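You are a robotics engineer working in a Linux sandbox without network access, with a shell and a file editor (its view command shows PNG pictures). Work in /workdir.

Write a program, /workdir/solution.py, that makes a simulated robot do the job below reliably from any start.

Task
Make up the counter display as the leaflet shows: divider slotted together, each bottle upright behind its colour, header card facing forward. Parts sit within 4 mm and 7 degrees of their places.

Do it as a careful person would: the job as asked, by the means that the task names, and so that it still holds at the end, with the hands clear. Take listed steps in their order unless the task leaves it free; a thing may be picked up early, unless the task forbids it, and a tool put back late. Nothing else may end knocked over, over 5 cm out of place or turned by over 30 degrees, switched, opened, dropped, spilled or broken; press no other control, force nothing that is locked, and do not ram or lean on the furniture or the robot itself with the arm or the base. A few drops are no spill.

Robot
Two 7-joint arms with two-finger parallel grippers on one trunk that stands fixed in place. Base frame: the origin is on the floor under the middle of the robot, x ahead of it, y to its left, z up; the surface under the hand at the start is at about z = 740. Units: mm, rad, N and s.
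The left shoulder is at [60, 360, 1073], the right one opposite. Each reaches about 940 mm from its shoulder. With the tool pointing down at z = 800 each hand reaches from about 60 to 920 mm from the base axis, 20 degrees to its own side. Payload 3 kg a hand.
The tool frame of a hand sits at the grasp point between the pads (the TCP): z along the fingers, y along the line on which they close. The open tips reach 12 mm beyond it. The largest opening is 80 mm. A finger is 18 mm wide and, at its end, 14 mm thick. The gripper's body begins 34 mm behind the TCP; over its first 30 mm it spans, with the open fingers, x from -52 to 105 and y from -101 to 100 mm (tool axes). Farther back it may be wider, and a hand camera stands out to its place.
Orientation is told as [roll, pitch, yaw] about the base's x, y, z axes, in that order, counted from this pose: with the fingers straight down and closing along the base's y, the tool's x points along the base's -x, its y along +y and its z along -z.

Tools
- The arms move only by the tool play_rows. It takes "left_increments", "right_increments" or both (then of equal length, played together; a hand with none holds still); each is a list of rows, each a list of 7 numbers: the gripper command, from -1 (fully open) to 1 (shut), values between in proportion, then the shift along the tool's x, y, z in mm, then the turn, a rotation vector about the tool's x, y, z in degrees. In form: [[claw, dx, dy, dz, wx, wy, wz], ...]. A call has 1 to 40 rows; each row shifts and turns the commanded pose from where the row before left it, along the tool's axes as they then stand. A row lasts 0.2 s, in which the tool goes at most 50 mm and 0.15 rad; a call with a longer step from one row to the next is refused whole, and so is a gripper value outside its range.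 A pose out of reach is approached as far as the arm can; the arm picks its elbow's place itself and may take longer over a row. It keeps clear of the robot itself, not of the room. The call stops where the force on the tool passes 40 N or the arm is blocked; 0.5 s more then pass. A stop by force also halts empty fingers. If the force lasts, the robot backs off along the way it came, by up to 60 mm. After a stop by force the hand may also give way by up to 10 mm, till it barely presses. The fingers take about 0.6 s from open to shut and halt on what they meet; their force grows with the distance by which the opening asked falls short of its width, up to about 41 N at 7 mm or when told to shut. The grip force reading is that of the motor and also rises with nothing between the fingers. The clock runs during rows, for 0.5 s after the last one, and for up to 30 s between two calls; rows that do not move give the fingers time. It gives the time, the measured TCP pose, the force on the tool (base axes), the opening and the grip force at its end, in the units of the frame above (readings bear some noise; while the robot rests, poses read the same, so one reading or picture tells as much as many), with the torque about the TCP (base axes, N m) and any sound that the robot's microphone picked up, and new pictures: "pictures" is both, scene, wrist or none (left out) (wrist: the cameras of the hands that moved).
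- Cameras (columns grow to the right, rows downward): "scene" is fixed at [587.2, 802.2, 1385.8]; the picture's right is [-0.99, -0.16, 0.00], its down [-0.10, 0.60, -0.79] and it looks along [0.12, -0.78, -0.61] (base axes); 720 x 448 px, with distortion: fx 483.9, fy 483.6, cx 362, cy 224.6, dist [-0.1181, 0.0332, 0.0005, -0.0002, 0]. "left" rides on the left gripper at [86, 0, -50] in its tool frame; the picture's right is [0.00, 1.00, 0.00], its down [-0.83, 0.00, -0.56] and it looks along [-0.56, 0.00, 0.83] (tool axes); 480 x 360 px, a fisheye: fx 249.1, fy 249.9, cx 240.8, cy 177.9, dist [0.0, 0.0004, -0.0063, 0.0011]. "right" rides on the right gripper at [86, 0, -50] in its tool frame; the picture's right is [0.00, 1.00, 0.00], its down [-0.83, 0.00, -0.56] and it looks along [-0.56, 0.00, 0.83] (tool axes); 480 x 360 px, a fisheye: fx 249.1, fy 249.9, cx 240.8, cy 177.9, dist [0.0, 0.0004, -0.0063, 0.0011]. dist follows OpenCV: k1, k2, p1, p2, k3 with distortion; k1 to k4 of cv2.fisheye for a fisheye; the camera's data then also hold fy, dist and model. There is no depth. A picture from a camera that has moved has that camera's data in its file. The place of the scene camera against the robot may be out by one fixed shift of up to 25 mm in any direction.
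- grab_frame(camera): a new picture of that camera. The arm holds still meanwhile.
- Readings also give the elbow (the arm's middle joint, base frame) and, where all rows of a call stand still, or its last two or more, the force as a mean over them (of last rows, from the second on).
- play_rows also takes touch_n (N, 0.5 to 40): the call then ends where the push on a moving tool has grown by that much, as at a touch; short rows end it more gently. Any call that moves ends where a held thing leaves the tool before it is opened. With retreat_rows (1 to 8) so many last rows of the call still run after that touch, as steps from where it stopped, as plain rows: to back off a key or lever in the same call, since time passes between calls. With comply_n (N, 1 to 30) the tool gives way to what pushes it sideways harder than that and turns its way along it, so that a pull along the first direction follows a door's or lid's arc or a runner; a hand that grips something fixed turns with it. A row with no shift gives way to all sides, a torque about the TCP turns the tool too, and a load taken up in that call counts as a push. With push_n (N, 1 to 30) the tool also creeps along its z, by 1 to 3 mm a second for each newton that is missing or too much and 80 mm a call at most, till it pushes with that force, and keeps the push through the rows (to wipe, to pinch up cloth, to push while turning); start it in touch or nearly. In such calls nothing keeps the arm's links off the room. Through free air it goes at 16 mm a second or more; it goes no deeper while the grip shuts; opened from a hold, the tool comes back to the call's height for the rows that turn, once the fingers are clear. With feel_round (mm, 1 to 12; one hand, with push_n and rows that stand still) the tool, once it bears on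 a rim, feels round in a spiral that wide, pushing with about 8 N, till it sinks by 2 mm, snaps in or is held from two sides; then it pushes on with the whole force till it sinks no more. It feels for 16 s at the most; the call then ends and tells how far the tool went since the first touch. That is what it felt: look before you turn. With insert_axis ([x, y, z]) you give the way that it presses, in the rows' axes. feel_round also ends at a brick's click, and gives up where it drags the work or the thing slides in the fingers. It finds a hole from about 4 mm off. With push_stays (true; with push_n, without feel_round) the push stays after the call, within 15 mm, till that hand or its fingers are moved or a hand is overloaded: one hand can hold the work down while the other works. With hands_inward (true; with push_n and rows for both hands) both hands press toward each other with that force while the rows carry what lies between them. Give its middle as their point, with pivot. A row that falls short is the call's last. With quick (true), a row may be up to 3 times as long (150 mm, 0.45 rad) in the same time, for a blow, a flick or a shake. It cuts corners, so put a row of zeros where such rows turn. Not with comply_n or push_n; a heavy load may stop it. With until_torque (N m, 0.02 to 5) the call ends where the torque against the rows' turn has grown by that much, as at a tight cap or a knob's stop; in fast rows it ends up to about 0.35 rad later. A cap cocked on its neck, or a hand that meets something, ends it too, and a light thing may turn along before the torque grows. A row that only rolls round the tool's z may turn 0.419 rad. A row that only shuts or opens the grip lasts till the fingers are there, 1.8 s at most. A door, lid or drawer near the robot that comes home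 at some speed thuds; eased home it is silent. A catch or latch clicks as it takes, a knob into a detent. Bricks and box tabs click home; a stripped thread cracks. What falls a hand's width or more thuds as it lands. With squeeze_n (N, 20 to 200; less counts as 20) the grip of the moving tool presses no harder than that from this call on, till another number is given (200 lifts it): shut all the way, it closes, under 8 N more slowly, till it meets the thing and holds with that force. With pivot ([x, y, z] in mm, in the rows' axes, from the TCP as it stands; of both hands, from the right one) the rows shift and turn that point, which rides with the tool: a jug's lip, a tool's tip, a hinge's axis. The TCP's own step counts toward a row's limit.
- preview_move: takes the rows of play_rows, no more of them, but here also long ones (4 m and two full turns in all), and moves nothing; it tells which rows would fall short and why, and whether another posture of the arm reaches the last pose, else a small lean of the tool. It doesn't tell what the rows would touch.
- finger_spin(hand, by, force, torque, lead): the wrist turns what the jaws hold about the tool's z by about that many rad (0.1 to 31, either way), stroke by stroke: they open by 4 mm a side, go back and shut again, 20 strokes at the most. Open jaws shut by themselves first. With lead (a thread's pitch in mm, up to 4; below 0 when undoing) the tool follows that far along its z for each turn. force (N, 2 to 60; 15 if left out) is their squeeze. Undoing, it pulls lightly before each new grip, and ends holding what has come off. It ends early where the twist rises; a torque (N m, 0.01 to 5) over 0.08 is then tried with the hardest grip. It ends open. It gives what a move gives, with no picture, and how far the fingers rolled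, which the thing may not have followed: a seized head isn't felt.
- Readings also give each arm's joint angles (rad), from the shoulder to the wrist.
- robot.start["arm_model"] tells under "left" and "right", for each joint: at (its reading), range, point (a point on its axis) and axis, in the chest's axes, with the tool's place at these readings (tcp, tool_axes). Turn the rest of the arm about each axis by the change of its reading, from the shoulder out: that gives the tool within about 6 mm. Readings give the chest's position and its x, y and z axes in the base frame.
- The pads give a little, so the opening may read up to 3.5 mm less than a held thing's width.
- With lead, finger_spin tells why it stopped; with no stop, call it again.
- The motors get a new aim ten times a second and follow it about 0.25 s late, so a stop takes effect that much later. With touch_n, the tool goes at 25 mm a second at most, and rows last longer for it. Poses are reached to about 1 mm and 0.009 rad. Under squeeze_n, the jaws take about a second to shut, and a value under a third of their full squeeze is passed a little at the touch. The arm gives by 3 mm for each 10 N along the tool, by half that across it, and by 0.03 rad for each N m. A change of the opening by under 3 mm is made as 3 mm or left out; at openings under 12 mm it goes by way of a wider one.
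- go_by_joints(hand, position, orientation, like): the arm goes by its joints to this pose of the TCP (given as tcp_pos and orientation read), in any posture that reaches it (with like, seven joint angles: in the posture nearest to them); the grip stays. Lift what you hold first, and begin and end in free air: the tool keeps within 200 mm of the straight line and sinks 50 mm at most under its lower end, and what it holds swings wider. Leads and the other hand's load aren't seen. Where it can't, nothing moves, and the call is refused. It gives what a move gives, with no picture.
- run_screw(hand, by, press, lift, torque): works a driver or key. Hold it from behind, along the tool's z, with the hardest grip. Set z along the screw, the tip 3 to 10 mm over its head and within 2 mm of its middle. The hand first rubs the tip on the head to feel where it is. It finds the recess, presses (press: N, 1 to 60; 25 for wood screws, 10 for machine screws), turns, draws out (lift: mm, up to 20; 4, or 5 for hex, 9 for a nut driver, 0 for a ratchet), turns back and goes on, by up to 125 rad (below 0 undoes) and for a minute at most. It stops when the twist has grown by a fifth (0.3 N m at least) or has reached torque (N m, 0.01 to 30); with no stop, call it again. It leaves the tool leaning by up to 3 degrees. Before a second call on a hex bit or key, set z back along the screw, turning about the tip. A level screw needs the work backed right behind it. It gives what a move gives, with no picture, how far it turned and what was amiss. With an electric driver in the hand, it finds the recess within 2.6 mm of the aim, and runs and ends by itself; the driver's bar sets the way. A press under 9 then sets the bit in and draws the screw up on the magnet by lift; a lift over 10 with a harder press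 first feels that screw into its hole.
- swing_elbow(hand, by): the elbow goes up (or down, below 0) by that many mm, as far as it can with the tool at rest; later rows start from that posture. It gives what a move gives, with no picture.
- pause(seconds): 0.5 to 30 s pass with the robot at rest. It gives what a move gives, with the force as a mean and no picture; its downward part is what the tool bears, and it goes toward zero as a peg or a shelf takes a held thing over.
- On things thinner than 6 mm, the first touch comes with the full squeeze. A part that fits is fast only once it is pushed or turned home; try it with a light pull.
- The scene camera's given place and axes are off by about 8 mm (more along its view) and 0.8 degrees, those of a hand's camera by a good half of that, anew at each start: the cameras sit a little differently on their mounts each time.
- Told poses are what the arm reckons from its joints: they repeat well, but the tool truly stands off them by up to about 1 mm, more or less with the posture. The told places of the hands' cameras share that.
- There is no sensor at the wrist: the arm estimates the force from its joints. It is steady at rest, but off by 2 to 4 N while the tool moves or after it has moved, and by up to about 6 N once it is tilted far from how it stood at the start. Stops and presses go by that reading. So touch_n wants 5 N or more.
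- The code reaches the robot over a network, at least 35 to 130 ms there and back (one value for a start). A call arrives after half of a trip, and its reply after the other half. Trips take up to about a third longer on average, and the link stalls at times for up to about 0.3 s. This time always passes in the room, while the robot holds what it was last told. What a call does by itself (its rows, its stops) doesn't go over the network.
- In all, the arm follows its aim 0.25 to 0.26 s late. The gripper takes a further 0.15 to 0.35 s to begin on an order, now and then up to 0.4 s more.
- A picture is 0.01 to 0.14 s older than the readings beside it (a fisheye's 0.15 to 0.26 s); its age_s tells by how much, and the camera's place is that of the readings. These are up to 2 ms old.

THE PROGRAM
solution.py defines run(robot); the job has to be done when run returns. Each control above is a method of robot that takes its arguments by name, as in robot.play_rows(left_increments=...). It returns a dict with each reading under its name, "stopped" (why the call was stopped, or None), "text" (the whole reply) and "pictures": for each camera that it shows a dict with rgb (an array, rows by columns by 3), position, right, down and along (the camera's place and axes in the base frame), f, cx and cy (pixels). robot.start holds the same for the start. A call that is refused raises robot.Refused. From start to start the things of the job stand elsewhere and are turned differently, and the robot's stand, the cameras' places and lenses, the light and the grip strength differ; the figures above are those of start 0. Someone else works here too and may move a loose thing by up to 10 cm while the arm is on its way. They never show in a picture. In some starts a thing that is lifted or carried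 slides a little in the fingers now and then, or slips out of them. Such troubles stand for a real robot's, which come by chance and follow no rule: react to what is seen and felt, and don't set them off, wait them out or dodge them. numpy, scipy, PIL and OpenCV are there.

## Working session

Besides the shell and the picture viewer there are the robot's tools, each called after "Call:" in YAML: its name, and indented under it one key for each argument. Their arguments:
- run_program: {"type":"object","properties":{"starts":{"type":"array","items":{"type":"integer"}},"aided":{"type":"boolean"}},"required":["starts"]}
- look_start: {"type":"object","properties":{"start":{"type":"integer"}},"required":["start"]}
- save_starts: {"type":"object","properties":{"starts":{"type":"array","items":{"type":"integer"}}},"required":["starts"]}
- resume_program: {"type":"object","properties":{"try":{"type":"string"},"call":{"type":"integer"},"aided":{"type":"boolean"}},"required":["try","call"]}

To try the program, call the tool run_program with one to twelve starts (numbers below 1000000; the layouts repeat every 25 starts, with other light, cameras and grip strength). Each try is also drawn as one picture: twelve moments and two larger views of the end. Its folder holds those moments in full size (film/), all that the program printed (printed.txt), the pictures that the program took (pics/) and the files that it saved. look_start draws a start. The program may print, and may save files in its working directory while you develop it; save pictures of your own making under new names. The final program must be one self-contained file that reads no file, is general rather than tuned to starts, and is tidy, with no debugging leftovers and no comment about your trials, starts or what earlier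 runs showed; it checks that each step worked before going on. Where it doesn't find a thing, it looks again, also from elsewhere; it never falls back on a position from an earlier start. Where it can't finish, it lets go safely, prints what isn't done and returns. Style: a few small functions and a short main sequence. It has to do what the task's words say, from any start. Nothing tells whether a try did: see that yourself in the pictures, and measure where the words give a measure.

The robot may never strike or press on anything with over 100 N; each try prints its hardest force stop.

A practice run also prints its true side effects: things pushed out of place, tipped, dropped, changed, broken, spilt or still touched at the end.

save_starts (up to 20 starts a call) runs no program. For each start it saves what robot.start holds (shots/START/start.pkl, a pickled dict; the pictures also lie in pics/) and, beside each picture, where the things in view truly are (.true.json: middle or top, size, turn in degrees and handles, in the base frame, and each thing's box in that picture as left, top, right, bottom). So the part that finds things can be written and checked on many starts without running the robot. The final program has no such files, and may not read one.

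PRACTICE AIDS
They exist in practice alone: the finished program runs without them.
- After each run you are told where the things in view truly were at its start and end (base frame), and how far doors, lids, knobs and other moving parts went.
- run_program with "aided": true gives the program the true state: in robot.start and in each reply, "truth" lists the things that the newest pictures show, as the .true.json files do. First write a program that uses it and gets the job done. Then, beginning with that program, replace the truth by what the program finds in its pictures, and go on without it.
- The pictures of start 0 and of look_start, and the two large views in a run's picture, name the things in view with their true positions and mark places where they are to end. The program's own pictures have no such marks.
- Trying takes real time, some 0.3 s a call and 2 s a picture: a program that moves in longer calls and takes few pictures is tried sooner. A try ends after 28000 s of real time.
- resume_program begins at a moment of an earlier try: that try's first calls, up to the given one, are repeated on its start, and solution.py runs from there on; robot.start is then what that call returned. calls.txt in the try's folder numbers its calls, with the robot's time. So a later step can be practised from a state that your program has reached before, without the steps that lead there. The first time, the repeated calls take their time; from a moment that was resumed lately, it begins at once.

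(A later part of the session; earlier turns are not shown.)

```bash
cd /workdir; ls; wc -l src/*.py; ls runs | tail -40
```

```text
ba0.py
build.py
cal10.pkl
cal4.npy
core.py
dev.py
e.py
e1.py
e10.py
e2.py
e3.py
e4.py
e5.py
e6.py
e7.py
e8.py
e9.py
ed.py
ex1.py
ex2.py
ex3.py
ex4.py
ex5.py
ex6.py
f1.py
f2.py
far.pkl
far1.pkl
far2.pkl
far3.pkl
far4.pkl
harness.txt
inj
inject.txt
lg
lib0.py
lib1.py
lyv.pkl
mk.py
mk2.py
mk3.py
mk4.py
mk5.py
mont.py
o0.txt
o1.txt
off.py
pics
poses64.pkl
rect.py
replay.py
rp.py
runs
shots
solution.py
src
src_020
src_025
src_026
src_031
src_036
src_040
src_042pre
src_045
src_048
src_055
st7.pkl
st_022_start7_680.pkl
st_031_start21_227.pkl
st_031_start9_211.pkl
st_040_start39_219.pk2
st_041_start28_326.pkl
st_041_start30_622.pkl
st_041_start30_836.pkl
st_042_start206_818.pk2
st_043_start205_362.pk2
st_044_start211_215.pk2
st_045_start221_399.pk2
st_045_start224_166.pk2
st_048_start229_145.pk2
st_048_start238_578.pk2
st_054_start228_580.pk2
stands.pkl
start0
state.py
summ.py
sv
sv.py
t1.py
t10.py
t11.py
t12.py
t13.py
t14.py
t15.py
t16.py
t17.py
t18.py
t19.py
t2.py
t20.py
t21.py
t22.py
t23.py
t24.py
t25.py
t26.py
t27.py
t3.py
t30.py
t31.py
t32.py
t33.py
t34.py
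t35.py
t36.py
t37.py
t38.py
t39.py
t4.py
t40.py
t41.py
t42.py
t43.py
t44.py
t45.py
t46.py
t47.py
t48.py
t49.py
t5.py
t50.py
t51.py
t52.py
t53.py
t54.py
t55.py
t56.py
t57.py
t58.py
t59.py
t6.py
t60.py
t61.py
t62.py
t63.py
t64.py
t65.py
t66.py
t7.py
t8.py
t9.py
t_a.py
t_b.py
t_c.py
tr.py
v
x1.txt
x2.txt
x3.txt
x4.txt
x5.txt
x6.txt
x7.txt
x8.txt
x8a.txt
x9.txt
x9a.txt
xc.txt
xd.txt
xh.txt
xk.txt
xs.txt
xx.txt
   159 src/p1_geom.py
   103 src/p2_shapes.py
   329 src/p3_vision.py
   187 src/p4_arm.py
   320 src/p5_plan.py
   321 src/p6_find.py
   695 src/p7_job.py
  2114 total
045_start222
045_start223
045_start224
045_start225
045_start226
045_start227
046_start219
047_start204
047_start205
047_start211
047_start219
047_start221
047_start222
048_start228
048_start229
048_start230
048_start231
048_start232
048_start233
048_start234
048_start235
048_start236
048_start237
048_start238
048_start239
049_start230
050_start230
051_start230
052_start230
053_start230
054_start228
055_start228
056_start229
057_start228
058_start228
059_start228
060_start228
061_start228
062_start228
063_start228
```

```bash
cd /workdir; cat src/p1_geom.py src/p2*.py
```

```text
"""Makes up the counter display: divider, bottles behind their colours, header card.

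Lengths are in mm and angles in degrees. Poses are 4 x 4 matrices. A hand's frame sits at its TCP
with z up along the wrist, y along the closing line and the camera on its -x side. A thing's frame
sits at the middle of its underside, with x along its length and its front toward -y.
"""
import contextlib
import functools
import itertools

import cv2
import numpy as np
from scipy.ndimage import maximum_filter1d, minimum_filter1d, uniform_filter1d
from scipy.optimize import least_squares
from scipy.spatial import KDTree
from scipy.spatial.transform import Rotation

TABLE = 740.0
X, Y, Z, ROLL, PITCH, YAW = range(6)
ON_TABLE = (X, Y, YAW)


# ---------------------------------------------------------------- geometry

def pose(x=0.0, y=0.0, z=0.0, roll=0.0, pitch=0.0, yaw=0.0):
    matrix = np.eye(4)
    matrix[:3, :3] = Rotation.from_euler('xyz', [roll, pitch, yaw], degrees=True).as_matrix()
    matrix[:3, 3] = x, y, z
    return matrix


def numbers(matrix):
    """The arguments of pose() that give this matrix."""
    return np.r_[matrix[:3, 3], Rotation.from_matrix(matrix[:3, :3]).as_euler('xyz', degrees=True)]


def inverse(matrix):
    return np.linalg.inv(matrix)


def apply(matrix, points):
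    return np.asarray(points, float) @ matrix[:3, :3].T + matrix[:3, 3]


def wrap(angle):
    return (angle + 180) % 360 - 180


def heading(matrix):
    """How far a pose, or each of several, is turned about the vertical, apart from its lean."""
    return np.degrees(np.arctan2(matrix[..., 1, 0] - matrix[..., 0, 1], matrix[..., 0, 0] + matrix[..., 1, 1]))


def is_upright(matrix):
    return matrix[2, 2] > 0.998


def apart(first, second):
    return np.linalg.norm((first - second)[:3, 3])


def at_height(matrix, height):
    return pose(z=height - matrix[2, 3]) @ matrix


def grid(*axes):
    return np.stack(np.meshgrid(*axes, indexing='ij'), -1).reshape(-1, len(axes)).astype(float)


def ring(radius, height, count=12):
    angles = np.arange(count) * 2 * np.pi / count
    return np.c_[radius * np.cos(angles), radius * np.sin(angles), np.full(count, height)]


class Blocks:
    """A rigid shape made of blocks, each given as (x0, x1, y0, y1, z0, z1)."""

    def __init__(self, *blocks):
        limits = np.array(blocks, float).reshape(-1, 3, 2)
        self.low, self.high = limits.min(2), limits.max(2)
        self.points, self.tangents = self._edges()
        self.half_length, _, self.height = self.high.max(0)

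    def _edges(self, spacing=2.5):
        points, tangents = [], []
        for low, high, axis in ((*block, axis) for block in zip(self.low, self.high) for axis in range(3)):
            count = max(int((high[axis] - low[axis]) / spacing), 3)
            along = low[axis] + (np.arange(count) + 0.5) * (high[axis] - low[axis]) / count
            across = [k for k in range(3) if k != axis]
            nudges = np.insert(grid([-0.1, 0.1], [-0.1, 0.1]), axis, 0, 1)
            for corner in grid(*zip(low[across], high[across])):
                line = np.insert(np.tile(corner, (count, 1)), axis, along, 1)
                is_crease = sum(self.depth(line + nudge) > 0 for nudge in nudges) % 2 == 1
                points.append(line[is_crease])
                tangents.append(np.tile(np.eye(3)[axis], (is_crease.sum(), 1)))
        return np.concatenate(points), np.concatenate(tangents)

    def filling(self, spacing=7):
        """Points all through the shape."""
        return np.concatenate([grid(*(np.linspace(a, b, int((b - a) / spacing) + 2) for a, b in zip(low, high)))
                               for low, high in zip(self.low, self.high)])

    def depth(self, points):
        """How far each point lies inside the shape (below 0: outside)."""
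        return np.minimum(points[..., None, :] - self.low, self.high - points[..., None, :]).min(-1).max(-1)

    def hides(self, eye, points, margin=-0.1):
        rays = (points - eye)[:, None, :] + 1e-9
        first, second = (self.low - margin - eye) / rays, (self.high + margin - eye) / rays
        enter, leave = np.minimum(first, second).max(2), np.maximum(first, second).min(2)
        return ((enter < leave) & (enter < 1) & (leave > 0)).any(1)

    def outline(self, eye):
        seen = ~self.hides(eye, self.points)
        return self.points[seen], self.tangents[seen]


class Lathe:
    """A round shape given by its profile of (radius, height) and the circles that show on it."""

    def __init__(self, profile, circles):
        self.profile = np.array(profile, float)
        self.circles = circles
        self.points = np.concatenate([ring(radius, height, 8) for radius, height in self.profile])

    def hides(self, eye, points, margin=-0.3):
        heights = np.arange(0.5, self.profile[-1, 1], 1.5)
        radii = np.interp(heights, self.profile[:, 1], self.profile[:, 0]) + margin
        rays = points - eye
        share = (heights - eye[2]) / (rays[:, 2:] + 1e-9)
        off_axis = np.hypot(eye[0] + share * rays[:, :1], eye[1] + share * rays[:, 1:2])
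        return ((off_axis < radii) & (share > 0) & (share < 1)).any(1)

    def outline(self, eye):
        points, tangents = [], []
        bearing, distance = np.arctan2(eye[1], eye[0]), np.hypot(eye[0], eye[1])
        for (r0, z0), (r1, z1) in zip(self.profile, self.profile[1:]):
            share = np.arange(1, z1 - z0 - 0.5, 1.5)[:, None] / max(z1 - z0, 1)
            cosine = (r0 + (r1 - r0) / max(z1 - z0, 1) * (eye[2] - z0)) / distance
            for side in (-1, 1) if abs(cosine) < 1 else ():
                angle = bearing + side * np.arccos(cosine)
                foot, top = (np.array([r * np.cos(angle), r * np.sin(angle), z]) for r, z in ((r0, z0), (r1, z1)))
                points.append(foot + share * (top - foot))
                tangents.append(np.tile((top - foot) / np.linalg.norm(top - foot), (len(share), 1)))
        for index, (radius, height) in enumerate(self.profile[:-1]):
            circle = ring(radius, height, int(4 * radius))
            outward, above = circle[:, :2] @ eye[:2] / radius - radius, eye[2] - height
            (r0, z0), (r1, z1) = self.profile[index - 1] if index else (0, 0), self.profile[index + 1]
            is_rim = ((height - z0) * outward > (radius - r0) * above) != ((z1 - height) * outward > (r1 - radius) * above)
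            points.append(circle[is_rim & (height > 70)])
            tangents.append(np.cross([0, 0, 1 / radius], points[-1]))
        for radius, height in self.circles:
            points.append(ring(radius, height, int(4 * radius)))
            tangents.append(np.cross([0, 0, 1 / radius], points[-1]))
        points, tangents = np.concatenate(points), np.concatenate(tangents)
        seen = ~self.hides(eye, points)
        return points[seen], tangents[seen]


# ---------------------------------------------------------------- the things and the hand

BOX = Blocks((-92.5, 92.5, -50.5, 50.5, 0, 4), (-92.5, 92.5, -50.5, -47.5, 0, 50), (-92.5, 92.5, 40.5, 43.5, 0, 50),
             (-92.5, -89.5, -50.5, 50.5, 0, 50), (89.5, 92.5, -50.5, 50.5, 0, 50), (-89.5, 89.5, 47.5, 50.5, 0, 62))
FLOOR, RIM, MIDLINE, PITCH_OF_CELLS, POCKET = 4.0, 50.0, -3.5, 45.3, 45.5
COLUMNS = PITCH_OF_CELLS * np.array([-1.5, -0.5, 0.5, 1.5])
ROWS = MIDLINE + 22.75, MIDLINE - 22.75

SLOTS = -110, -55, 0, 55, 110
STAND = Blocks((-30, 30, -130, 130, 0, 8),
               *((-30, 30, y + side * 1.8, y + side * 9.5, 8, 24) for y in SLOTS for side in (-1, 1)))
SHORT = Blocks((-43, 43, -1.5, 1.5, 29, 58), (-43, -2, -1.5, 1.5, 0, 58), (2, 43, -1.5, 1.5, 0, 58))
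LONG = Blocks((-88.5, 88.5, -1.5, 1.5, 0, 29),
              *((x0, x1, -1.5, 1.5, 0, 58) for x0, x1 in ((-88.5, -47.3), (-43.3, -2), (2, 43.3), (47.3, 88.5))))
HEADER = Blocks((-88.5, 88.5, -1.5, 1.5, 0, 170))
BOTTLE = Lathe([(18, 0), (20, 3), (20, 71), (18.5, 77), (14.4, 81.5), (14.4, 97), (5.8, 97.1), (2.3, 114)],
               [(19.5, 2.5), (20.2, 20.7), (20.2, 56.7), (14.4, 97), (5.8, 97.2), (2.3, 114)])
COLOURS = 'pink', 'white', 'orange', 'blue'
BOTTLE_COLOURS = *COLOURS, 'purple'

# Where each part stands in the stand, where it belongs in the box, and where the hand holds it.
# Cards are held deep between the fingers, so that they aren't lost if they slide.
CARDS = {'short strip 1': SHORT, 'short strip 2': SHORT, 'short strip 3': SHORT, 'long strip': LONG, 'header': HEADER}
PLACES = {'long strip': pose(0, MIDLINE, FLOOR), 'header': pose(0, POCKET, FLOOR),
          'short strip 1': pose(0, MIDLINE, FLOOR, yaw=90),
          'short strip 2': pose(-PITCH_OF_CELLS, MIDLINE, FLOOR, yaw=90),
          'short strip 3': pose(PITCH_OF_CELLS, MIDLINE, FLOOR, yaw=90)}
GRIPS = {SHORT: pose(21, 0, 32), LONG: pose(56, 0, 32), HEADER: pose(-40, 0, 143), BOTTLE: pose(0, 0, 93.5)}
NOZZLE_GRIP = pose(0, 0, 110)

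# A bottle on its side and a strip laid flat, in a frame on the table under their middle.
LYING, FLAT = pose(-57, 0, 20, pitch=90), pose(0, 29, 1.5, roll=90)

# The header stands too close behind the long strip for the hand. Slid aside, it rests with one corner on the table.
HEADER_ASIDE = pose(-30, SLOTS[4], 8, pitch=-3.3) @ pose(-50)

# The room that a hand needs on its way down, and the room that the box needs while it is slid.
HAND_ROOM = Blocks((-32, 32, -112, 112, 31, 400), (-44, 44, -112, 112, 42, 400), (0, 63, -34, 34, 42, 400),
                   (-116, 0, -31, 31, 30, 400), (-19, 19, -48, 48, -14, 400))
BOX_ROOM = Blocks((-104, 104, -62, 62, -200, 400))

# The room that a load needs on its way, also if it slides between the fingers and a card swings down.
LOAD_ROOMS = {SHORT: Blocks((-75, 75, -18, 18, -62, 70)), LONG: Blocks((-115, 125, -18, 18, -136, 70)),
              HEADER: Blocks((-175, 130, -18, 18, -69, 180)), BOTTLE: Blocks((-44, 44, -34, 34, -20, 120))}


def hand_in_view(gap):
    """What a hand's own camera sees of it at this opening: the palm and the fingers."""
    half = gap / 2
    fingers = [(-width, width, side * half, side * (half + thick), low, high) for side in (-1, 1)
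               for width, thick, low, high in ((10, 16, -12, 8), (11, 22, 8, 16), (12, 30, 16, 34))]
    return Blocks((-20, 20, -101, 101, 34, 105), *fingers)


@functools.cache
def close_room(gap, inner):
    """The least room that a hand needs at this opening, but for a space of the inner width between its fingers."""
    fingers = [(-width, width, side * inner / 2, side * (gap / 2 + thick), low, 34) for side in (-1, 1)
               for width, thick, low in ((11, 16, -13), (13, 23, 8), (14, 31, 16))]
    return Blocks((-30, 30, -104, 104, 32, 250), (-42, 42, -104, 104, 44, 250), (-112, 58, -31, 31, 32, 250), *fingers)


def border(half_length, half_width, height):
    return np.r_[grid(np.arange(-half_length, half_length + 1, 8), [-half_width, half_width], [height]),
                 grid([-half_length, half_length], np.arange(-half_width, half_width + 1, 8), [height])]


# Colour patterns: (colour, weight, points at one height). A point is 'clear' if any view shows the table through it.
BOX_PATTERN = [*(('yellow', 0.5, grid(np.arange(-84, 85, 8), np.arange(-42, 43, 7), [z])) for z in (5, 45)),
               *(('yellow', -0.5, border(104, 62, z)) for z in (5, 45))]
STAND_PATTERN = [('brown', 0.25, grid(np.arange(-24, 25, 8), np.arange(-124, 101, 8), [5])),
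                 ('clear', 0.25, border(46, 146, 0)), ('brown', -0.15, border(42, 142, 5)),
                 ('brown', 0.1, grid(np.arange(-36, 37, 8), SLOTS[:3], [55])),
                 ('brown', -0.25, grid(np.arange(-36, 37, 8), SLOTS[:3], [130])),
                 ('brown', 0.08, grid(np.arange(-80, 81, 8), SLOTS[3:4], [55])),
                 ('yellow', 0.25, grid(np.arange(-80, 81, 8), SLOTS[4:], [75])),
                 ('white', 0.08, grid(np.arange(-80, 81, 8), SLOTS[4:], [160]))]


def standing_pattern(colour):
    return [(colour, 0.5, ring(13, 66)), (colour, 0.4, ring(9, 88)), ('white', 0.1, ring(2, 104)),
            ('table', -0.5, ring(10, 6)), ('clear', -0.3, ring(7, 76)), (colour, -0.3, ring(30, 66, 24)),
            ('clear', 0.2, ring(32, 0, 24)), ('clear', 0.4, ring(30, 66, 24))]


def lying_pattern(colour):
    def stripe(start, end):
        return grid(np.arange(start, end, 5), [-7, 0, 7], [26])

    def sides(margin):
        heights = np.r_[3, 9, 15, np.arange(33, 115 if margin > 0 else 97, 4)]
        radii = np.interp(heights, *BOTTLE.profile.T[::-1]) + margin
        return np.c_[np.tile(heights - 57, 2), np.r_[radii, -radii], np.full(2 * len(heights), 20)]

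    around = np.r_[sides(7), grid([-67], np.arange(-16, 17, 4), [20])]
    return [(colour, 0.25, stripe(-52, -41)), ('white', 0.2, stripe(-22, -6)), (colour, 0.5, stripe(6, 37)),
            ('table', -0.6, sides(-4)), ('clear', -0.2, sides(-9)), (colour, -0.3, around), ('clear', 0.55, around)]


def flat_pattern(strip):
    return [('brown', 0.5, grid(np.arange(6 - strip.half_length, strip.half_length - 5, 6), np.arange(-24, 25, 6), [3])),
            ('clear', 0.3, border(strip.half_length + 10, 39, 0)), ('brown', -0.3, border(strip.half_length + 10, 39, 0))]
```

```bash
cd /workdir; cat src/p3*.py
```

```text
# ---------------------------------------------------------------- seeing

TABLE_GREEN = 0.893, 1.161, 0.949
HUES = {'table': (-0.095, 0.02), 'white': (0.0, 0.015), 'brown': (0.085, 0.13), 'orange': (0.10, 0.235),
        'pink': (0.13, 0.02), 'purple': (0.10, -0.11), 'blue': (-0.13, -0.18)}


def hue_of(rgb):
    red, green, blue = np.moveaxis(rgb, -1, 0)
    return np.stack([red - green, (red + green) / 2 - blue], -1) / (red + green + blue + 20)[..., None]


def white_balance(rgb):
    """The gains that take a camera's colour cast out of its pictures, going by the green of the table."""
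    pixels = cv2.GaussianBlur(np.float32(rgb), (0, 0), 1.5).reshape(-1, 3)
    redness, yellowness = hue_of(pixels).T
    green = pixels[(redness < -0.03) & (yellowness > -0.06) & (pixels[:, 1] > 0.7 * np.median(pixels[:, 1]))]
    return np.float32(TABLE_GREEN / np.median(green / green.mean(1, keepdims=True), axis=0))


class View:
    """A picture of a hand's fisheye camera, with the camera's corrected pose and colours."""

    def __init__(self, picture, mount, gains, blockers):
        self.lens = picture
        self.told = np.eye(4)
        self.told[:3] = np.transpose([picture[key] for key in ('right', 'down', 'along', 'position')])
        self.camera = self.told @ mount
        self.blockers = blockers
        self.rgb = picture['rgb'] * gains
        self.smooth = cv2.GaussianBlur(self.rgb, (0, 0), 0.6)
        hues = hue_of(self.smooth)
        self.warmth = np.tanh((hues @ np.float32([1.5, 1]) - 0.04) / 0.2)
        nearest = np.linalg.norm(hues[:, :, None] - np.float32(list(HUES.values())), axis=3).argmin(2)
        self.masks = {name: np.float32(nearest == index) for index, name in enumerate(HUES)}
        self.masks['white'] *= self.smooth.mean(2) > 0.75 * np.median(self.smooth)
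        self.masks['yellow'], self.masks['orange'] = self.masks['orange'], self.masks['orange'] + self.masks['brown']
        self.unexplained = np.ones_like(self.warmth)

    def project(self, points, camera=None):
        x, y, z = apply(inverse(self.camera if camera is None else camera), points).T
        radius = np.hypot(x, y) + 1e-9
        angle = np.arctan2(radius, z)
        scale = angle * np.polyval([*self.lens['dist'][::-1], 1], np.minimum(angle, 1.3) ** 2) / radius
        return np.c_[self.lens['cx'] + self.lens['f'] * x * scale, self.lens['cy'] + self.lens['fy'] * y * scale]

    def in_frame(self, pixels):
        rows, columns = self.rgb.shape[:2]
        inside = ((pixels > 4) & (pixels < (columns - 5, rows - 5))).all(1)
        return inside & (np.linalg.norm(pixels - (columns / 2, rows / 2), axis=1) < 0.53 * columns)

    def sees(self, points, blockers=()):
        seen = self.in_frame(self.project(points))
        for shape, place in (*self.blockers, *blockers):
            local = inverse(place)
            seen[seen] = ~shape.hides(apply(local, self.camera[:3, 3]), apply(local, points[seen]), 0.7)
        return seen

    def share(self, colour, points):
        """How many of these points, of those in the picture, show this colour (0 to 1)."""
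        points = points[self.sees(points)]
        return float(sample(self.masks[colour], self.project(points)[None]).mean()) if len(points) else 0.0

    def erase(self, shape, place):
        """Leaves a thing that has been found out of later searches, so that it isn't taken for another."""
        hull = cv2.convexHull(np.int32(self.project(apply(place, shape.points)).clip(-999, 999)))
        cv2.fillConvexPoly(self.unexplained, hull, 0)
        cv2.polylines(self.unexplained, [hull], True, 0, 5)

    def outline(self, shape, place, blockers=()):
        """The points of the shape's edges that this view shows and their directions, in the shape's frame."""
        points, tangents = shape.outline(apply(inverse(place), self.camera[:3, 3]))
        seen = self.sees(apply(place, points), blockers)
        return points[seen], tangents[seen]


def sample(image, pixels):
    pixels = pixels.astype(np.float32)
    return cv2.remap(image, pixels[..., 0], pixels[..., 1], cv2.INTER_LINEAR, borderMode=cv2.BORDER_REPLICATE)


def silhouette(view, shape, place, points, tangents):
    """Those edge points that have the shape on one side only, directed so that it is always the same side."""
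    eye = apply(inverse(place), view.camera[:3, 3])
    side = np.cross(tangents, points - eye)
    side *= 0.5 / (np.linalg.norm(side, axis=1, keepdims=True) + 1e-9)
    left, right = (shape.hides(eye, eye + 9 * (points + sign * side - eye)) for sign in (1, -1))
    return points[left != right], (tangents * np.where(left, -1, 1)[:, None])[left != right]


def edge_profiles(view, shape, place, free, blockers, width, by_colour):
    """Edge strength across each visible edge point, how far each free number moves it across, and its direction.

    With by_colour, only the border between a yellow or brown shape and its background counts.
    """
    points, tangents = view.outline(shape, place, blockers)
    if by_colour:
        points, tangents = silhouette(view, shape, place, points, tangents)
    if len(points) < 12:
        return None
    pixels = view.project(apply(place, points))
    along = view.project(apply(place, points + tangents)) - pixels
    normals = along[:, ::-1] * (1, -1) / (np.linalg.norm(along, axis=1, keepdims=True) + 1e-9)
    nudges = [view.project(apply(shifted(place, [axis], 0.1), points)) for axis in free]
    slopes = np.transpose([((nudged - pixels) * normals).sum(1) / 0.1 for nudged in nudges])
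    across = pixels[:, None] + np.arange(-width - 0.5, width + 0.6, 0.25)[:, None] * normals[:, None]
    if by_colour:
        warmth = sample(view.warmth, across)
        contrast = np.maximum(warmth[:, :-4] - warmth[:, 4:], 0)
    else:
        colours = sample(view.smooth, across)
        change = uniform_filter1d(colours[:, 4:] - colours[:, :-4], 3, axis=0)
        contrast = np.linalg.norm(change, axis=2) / (np.linalg.norm(colours[:, 2:-2], axis=2) + 40)
    return contrast / (contrast + 0.1), slopes, tangents


def shifted(place, axes, amounts):
    change = np.zeros(6)
    change[list(axes)] = amounts
    return place @ pose(*change)


def search_edges(view, shape, place, spans, blockers=(), by_colour=False):
    """The pose within the spans (a dict by axis) at which the shape's edges lie best on those of the picture."""
    width = 30
    found = edge_profiles(view, shape, place, spans, blockers, width, by_colour)
    if found is None:
        return place
    strength, slopes, _ = (each[::1 + len(found[0]) // 250] for each in found)
    strength = strength - uniform_filter1d(strength, 29, axis=1)
    limits = np.array(list(spans.values()), float)
    steps = np.maximum(1 / (np.percentile(np.abs(slopes), 80, axis=0) + 1e-6), limits / 14)
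    trials = grid(*(np.arange(-count, count + 1) for count in limits // steps)) * steps
    columns = np.clip(np.rint((trials @ slopes.T + width) * 4).astype(int), 0, 8 * width)
    return shifted(place, spans, trials[strength[np.arange(len(slopes)), columns].sum(1).argmax()])


def fit(view, shape, place, free, blockers=(), by_colour=False):
    """Fits the free numbers of the pose to the picture. Gives the pose and the share of edges that match."""
    for tolerance in (8, 6, 4, 2, 1) if by_colour else (1.2, 0.9, 0.7, 0.5, 0.5):
        width = int(2 + 2 * tolerance)
        found = edge_profiles(view, shape, place, free, blockers, width, by_colour)
        if found is None:
            return place, 0.0
        strength, slopes, _ = found
        offsets = np.arange(1 - 4 * width, 4 * width) / 4
        before, here, after = strength[:, :-2], strength[:, 1:-1], strength[:, 2:]
        appeal = here * (here >= before) * (here > after) * np.exp(-0.5 * (offsets / (2 * tolerance)) ** 2)
        best = np.arange(len(here)), appeal.argmax(1)
        error = offsets[best[1]] + ((after - before) / (8 * (2 * here - before - after) + 1e-9))[best].clip(-0.2, 0.2)
        weighted = slopes.T * appeal[best] / (1 + (error / tolerance) ** 2)
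        place = shifted(place, free, np.linalg.solve(weighted @ slopes + 0.02 * np.eye(len(free)), weighted @ error))
    return place, float(np.mean((np.abs(error) < 0.9) & (appeal[best] > 0.15)))


def best(results):
    """Of several (pose, quality) pairs, the one of the highest quality."""
    return max(results, key=lambda result: result[1])


def agreement(view, shape, place, blockers):
    """How well the picture bears out a yellow or brown thing at this pose, along its worse direction (0 to 1)."""
    shares = []
    for by_colour in (False, True):
        found = edge_profiles(view, shape, place, [X], blockers, 4, by_colour)
        if found is None:
            return 0.0
        strength, _, tangents = found
        near, far = strength[:, 11:22].max(1), strength.max(1) * 0.8 if by_colour else strength[:, [10, 22]].mean(1)
        matched = near > np.maximum(far, 0.2)
        shares.append(min((matched[along].sum() + 2) / (along.sum() + 4) for along in np.abs(tangents.T[:2]) > 0.9))
    return float(np.mean(shares))


def calibrate(sightings, box):
    """The camera's mounting error and the box's pose that best explain the sightings, and the mean misfit in pixels.

    A sighting is a view, points of the box and the pixels at which that view shows them.
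    """
    def misfit(guess):
        mount, place = pose(*guess[:6]), pose(*guess[6:8], TABLE, yaw=guess[8])
        errors = [view.project(apply(place, points), view.told @ mount) - pixels for view, points, pixels in sightings]
        return np.r_[np.concatenate(errors).ravel(), guess[:3] * 0.4, guess[3:6] * 4]

    result = least_squares(misfit, np.r_[np.zeros(6), numbers(box)[[X, Y, YAW]]], loss='cauchy', f_scale=0.5)
    return pose(*result.x[:6]), pose(*result.x[6:8], TABLE, yaw=result.x[8]), float(np.abs(result.fun).mean())


def front_edge(views, front):
    """The x of the table's front edge: the sharpest line across the table's plane short of this x."""
    xs, ys, total = np.arange(front - 220, front + 10), np.arange(-400, 500, 15), 0
    points = grid(xs, ys, [TABLE])
    for view in views:
        colours, seen = sample(view.smooth, view.project(points).reshape(len(xs), -1, 2)), view.sees(points).reshape(len(xs), -1)
        change = np.linalg.norm(colours[4:] - colours[:-4], axis=2) / (colours[4:].mean(2) + 30) * seen[4:] * seen[:-4]
        total += (change / (change + 0.1)).sum(1)
    return xs[2 + (total - uniform_filter1d(total, 41)).argmax()]


class CardSearch:
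    """Finds a card in any pose: where the views show an even face in its colours, edges round it and other colours beyond.

    The poses are those of the card's middle.
    """

    def __init__(self, views, shape):
        self.views, self.shape, self.half_size = views, shape, shape.high.max(0) * (1, 0, 0.5)
        self.random, self.maps = np.random.default_rng(0), []
        for view in views:
            colours = np.dstack([view.masks[colour] for colour in ('brown', 'yellow', 'white')])
            slope = np.linalg.norm(np.gradient(view.smooth, axis=(0, 1)), axis=(0, 3)) / (view.smooth.mean(2) + 20)
            evidence = np.dstack([np.where(colours, 0.3 + 0.7 * view.unexplained[..., None], -1), slope / (slope + 0.1)])
            in_frame = view.in_frame(grid(*map(np.arange, slope.shape))[:, ::-1]).reshape(*slope.shape, 1)
            self.maps.append(cv2.GaussianBlur(np.float32(evidence * in_frame), (0, 0), 0.8))

    def pattern(self, margin):
        """Points of the card, and the weight of each map at each, as seen from the back and from the front."""
        face = grid(np.linspace(-1, 1, 7), [0], (-1, -0.5, 0, 0.75, 1) if self.shape is HEADER else (-1, 0, 1))
        rim = np.r_[grid(np.linspace(-0.8, 0.8, 5), [0], (-1, 1)), grid((-1, 1), [0], np.linspace(-0.7, 0.7, 3))]
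        points = np.r_[face * (self.half_size - margin), rim * (self.half_size + margin), rim * self.half_size]
        counts = len(face), len(rim), len(rim)
        for_colour, for_edge = (np.repeat(np.divide(each, counts), counts) for each in ((1, -0.5, 0), (-0.8, 0, 0.8)))
        printed = (self.shape is HEADER) * np.where(points[:, 2] < 25, 1, 2)
        return points, np.array([np.c_[np.eye(3)[colours] * for_colour[:, None], for_edge] for colours in (0 * printed, printed)])

    def scores(self, places, margin):
        local, weights = self.pattern(margin)
        points, total = local @ places[:, :3, :3].swapaxes(1, 2) + places[:, None, :3, 3], 0
        for view, evidence in zip(self.views, self.maps):
            shows_front = ((places[:, :3, 3] - view.camera[:3, 3]) * places[:, :3, 1]).sum(1) > 0
            seen = sample(evidence, view.project(points.reshape(-1, 3)).reshape(len(places), -1, 2))
            total += (seen * weights[shows_front.astype(int)]).sum((1, 2))
        return total / len(self.views) - np.maximum(TABLE - margin - points[..., 2].min(1), 0) / 50

    def climb(self, places, margins):
        """The best pose that ever smaller random changes of these lead to, and its score."""
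        for margin in margins:
            places = places[self.scores(places, margin).argsort()[-3 * margin ** 2:]]
            for _ in range(30):
                trials = np.repeat(places, 8, 0)
                steps = self.random.normal(size=(len(trials), 6)) * self.random.uniform(0, margin, (len(trials), 1))
                steps[::8] = 0
                trials[:, :3, 3] += steps[:, :3]
                trials[:, :3, :3] = trials[:, :3, :3] @ Rotation.from_rotvec(steps[:, 3:] / self.half_size[[2, 0, 0]]).as_matrix()
                places = trials[self.scores(trials, margin).reshape(-1, 8).argmax(1) + np.arange(0, len(trials), 8)]
        return best(zip(places, self.scores(places, margins[-1])))

    def around(self, point, radius):
        """The best pose within this distance of a point, and its score."""
        middles = grid(*(np.linspace(each - radius, each + radius, 42) for each in point[:2]), TABLE + np.arange(2, 130, 9))
        shown = sum(sample(evidence, view.project(middles)[None])[0, :, :1 + (self.shape is HEADER)].max(1)
                    for view, evidence in zip(self.views, self.maps))
        places = np.tile(np.eye(4), (30000, 1, 1))
        places[:, :3, 3] = self.random.choice(middles[shown.argsort()[-1000:]], len(places))
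        places[:, :3, :3] = Rotation.random(len(places), self.random).as_matrix()
        return self.climb(places, (9, 6, 4, 2))


class Plan:
    """The colours that the views show over a patch of the table, as maps by colour and height."""

    def __init__(self, views, low, high, step):
        self.views, self.step = views, step
        self.xs, self.ys = (np.arange(a, b, step) for a, b in zip(low, high))
        self.pixels, self.voices, self.maps = {}, {}, {}

    def layer(self, colour, height):
        if height not in self.pixels:
            points = grid(self.xs, self.ys, [TABLE + height])
            self.pixels[height] = [view.project(points).reshape(len(self.xs), -1, 2) for view in self.views]
            self.voices[height] = np.array([sample(view.unexplained, pixels) * view.sees(points).reshape(len(self.xs), -1)
                                            for view, pixels in zip(self.views, self.pixels[height])])
        if (colour, height) not in self.maps:
            voices = self.voices[height]
            votes = voices * [sample(view.masks['table' if colour == 'clear' else colour], pixels)
                              for view, pixels in zip(self.views, self.pixels[height])]
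            self.maps[colour, height] = (np.maximum(votes.max(0), 0.7 - voices.sum(0)) if colour == 'clear' else
                                         votes.sum(0) / np.maximum(voices.sum(0), min(len(self.views), 1.5)))
        return self.maps[colour, height]

    def scores(self, pattern, yaw):
        """How well the pattern, a list of (colour, weight, points at one height), fits at each place."""
        total = 0
        for colour, weight, points in pattern:
            cells = np.rint(apply(pose(yaw=yaw), points)[:, :2] / self.step).astype(int)
            half = np.abs(cells).max()
            kernel = np.zeros((2 * half + 1, 2 * half + 1), np.float32)
            np.add.at(kernel, tuple((cells + half).T), weight / len(cells))
            total += cv2.filter2D(self.layer(colour, points[0, 2]), -1, kernel, borderType=cv2.BORDER_CONSTANT)
        margin = int(30 / self.step)
        return np.pad(total[margin:-margin, margin:-margin], margin)

    def best(self, pattern, yaws):
        """The pose on the table at which the pattern fits best, and its score."""
        scores = np.array([self.scores(pattern, yaw) for yaw in yaws])
        turn, row, column = np.unravel_index(scores.argmax(), scores.shape)
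        return pose(self.xs[row], self.ys[column], TABLE, yaw=yaws[turn]), float(scores.max())

    def around(self, points, radius):
        return KDTree(points[:, :2]).query(grid(self.xs, self.ys))[0].reshape(len(self.xs), -1) < radius

    def bottles(self, yaws, misses):
        """The bottles on the patch that stand or lie at these yaws, as (colour, pose), the clearest first.

        Poses at which a closer look has found none count less.
        """
        kinds = [(colour, standing_pattern(colour), 0, pose()) for colour in BOTTLE_COLOURS]
        kinds += [(colour, lying_pattern(colour), yaw, LYING) for colour in BOTTLE_COLOURS for yaw in yaws]
        scores, found = np.array([self.scores(pattern, yaw) for _, pattern, yaw, _ in kinds]), []
        standing, lying = np.split(scores, [len(BOTTLE_COLOURS)])
        standing += np.where(standing > 1.08, 0.15, -0.15)
        for miss in misses:
            (standing if is_upright(miss) else lying)[:, self.around(apply(miss, [(0, 0, 57)]), 30)] -= 0.2
        while scores.max() > 1:
            kind, row, column = np.unravel_index(scores.argmax(), scores.shape)
            colour, _, yaw, posture = kinds[kind]
            place = pose(self.xs[row], self.ys[column], TABLE, yaw=yaw) @ posture
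            log('  seen', colour, apply(place, (0, 0, 57))[:2], yaw if posture is LYING else '', float(scores.max()))  #D
            found.append((colour, place))
            scores[:, self.around(apply(place, grid([0], [0], [15, 57, 90])), 38)] = 0
        return found

    def fixtures(self):
        """Points on the large things that hide the table in every view, such as the leaflet, which leans back."""
        hidden = cv2.medianBlur(np.uint8(self.layer('clear', 0) < 0.5), 7)
        hidden = cv2.morphologyEx(hidden, cv2.MORPH_OPEN, np.ones((55 // self.step, 115 // self.step), np.uint8))
        depth = (hidden * np.cumsum(hidden, 0) * self.step).ravel()
        return np.c_[grid(self.xs, self.ys), TABLE + 10 + 1.6 * depth][(depth > 0) & (depth < 160)][::3]
```

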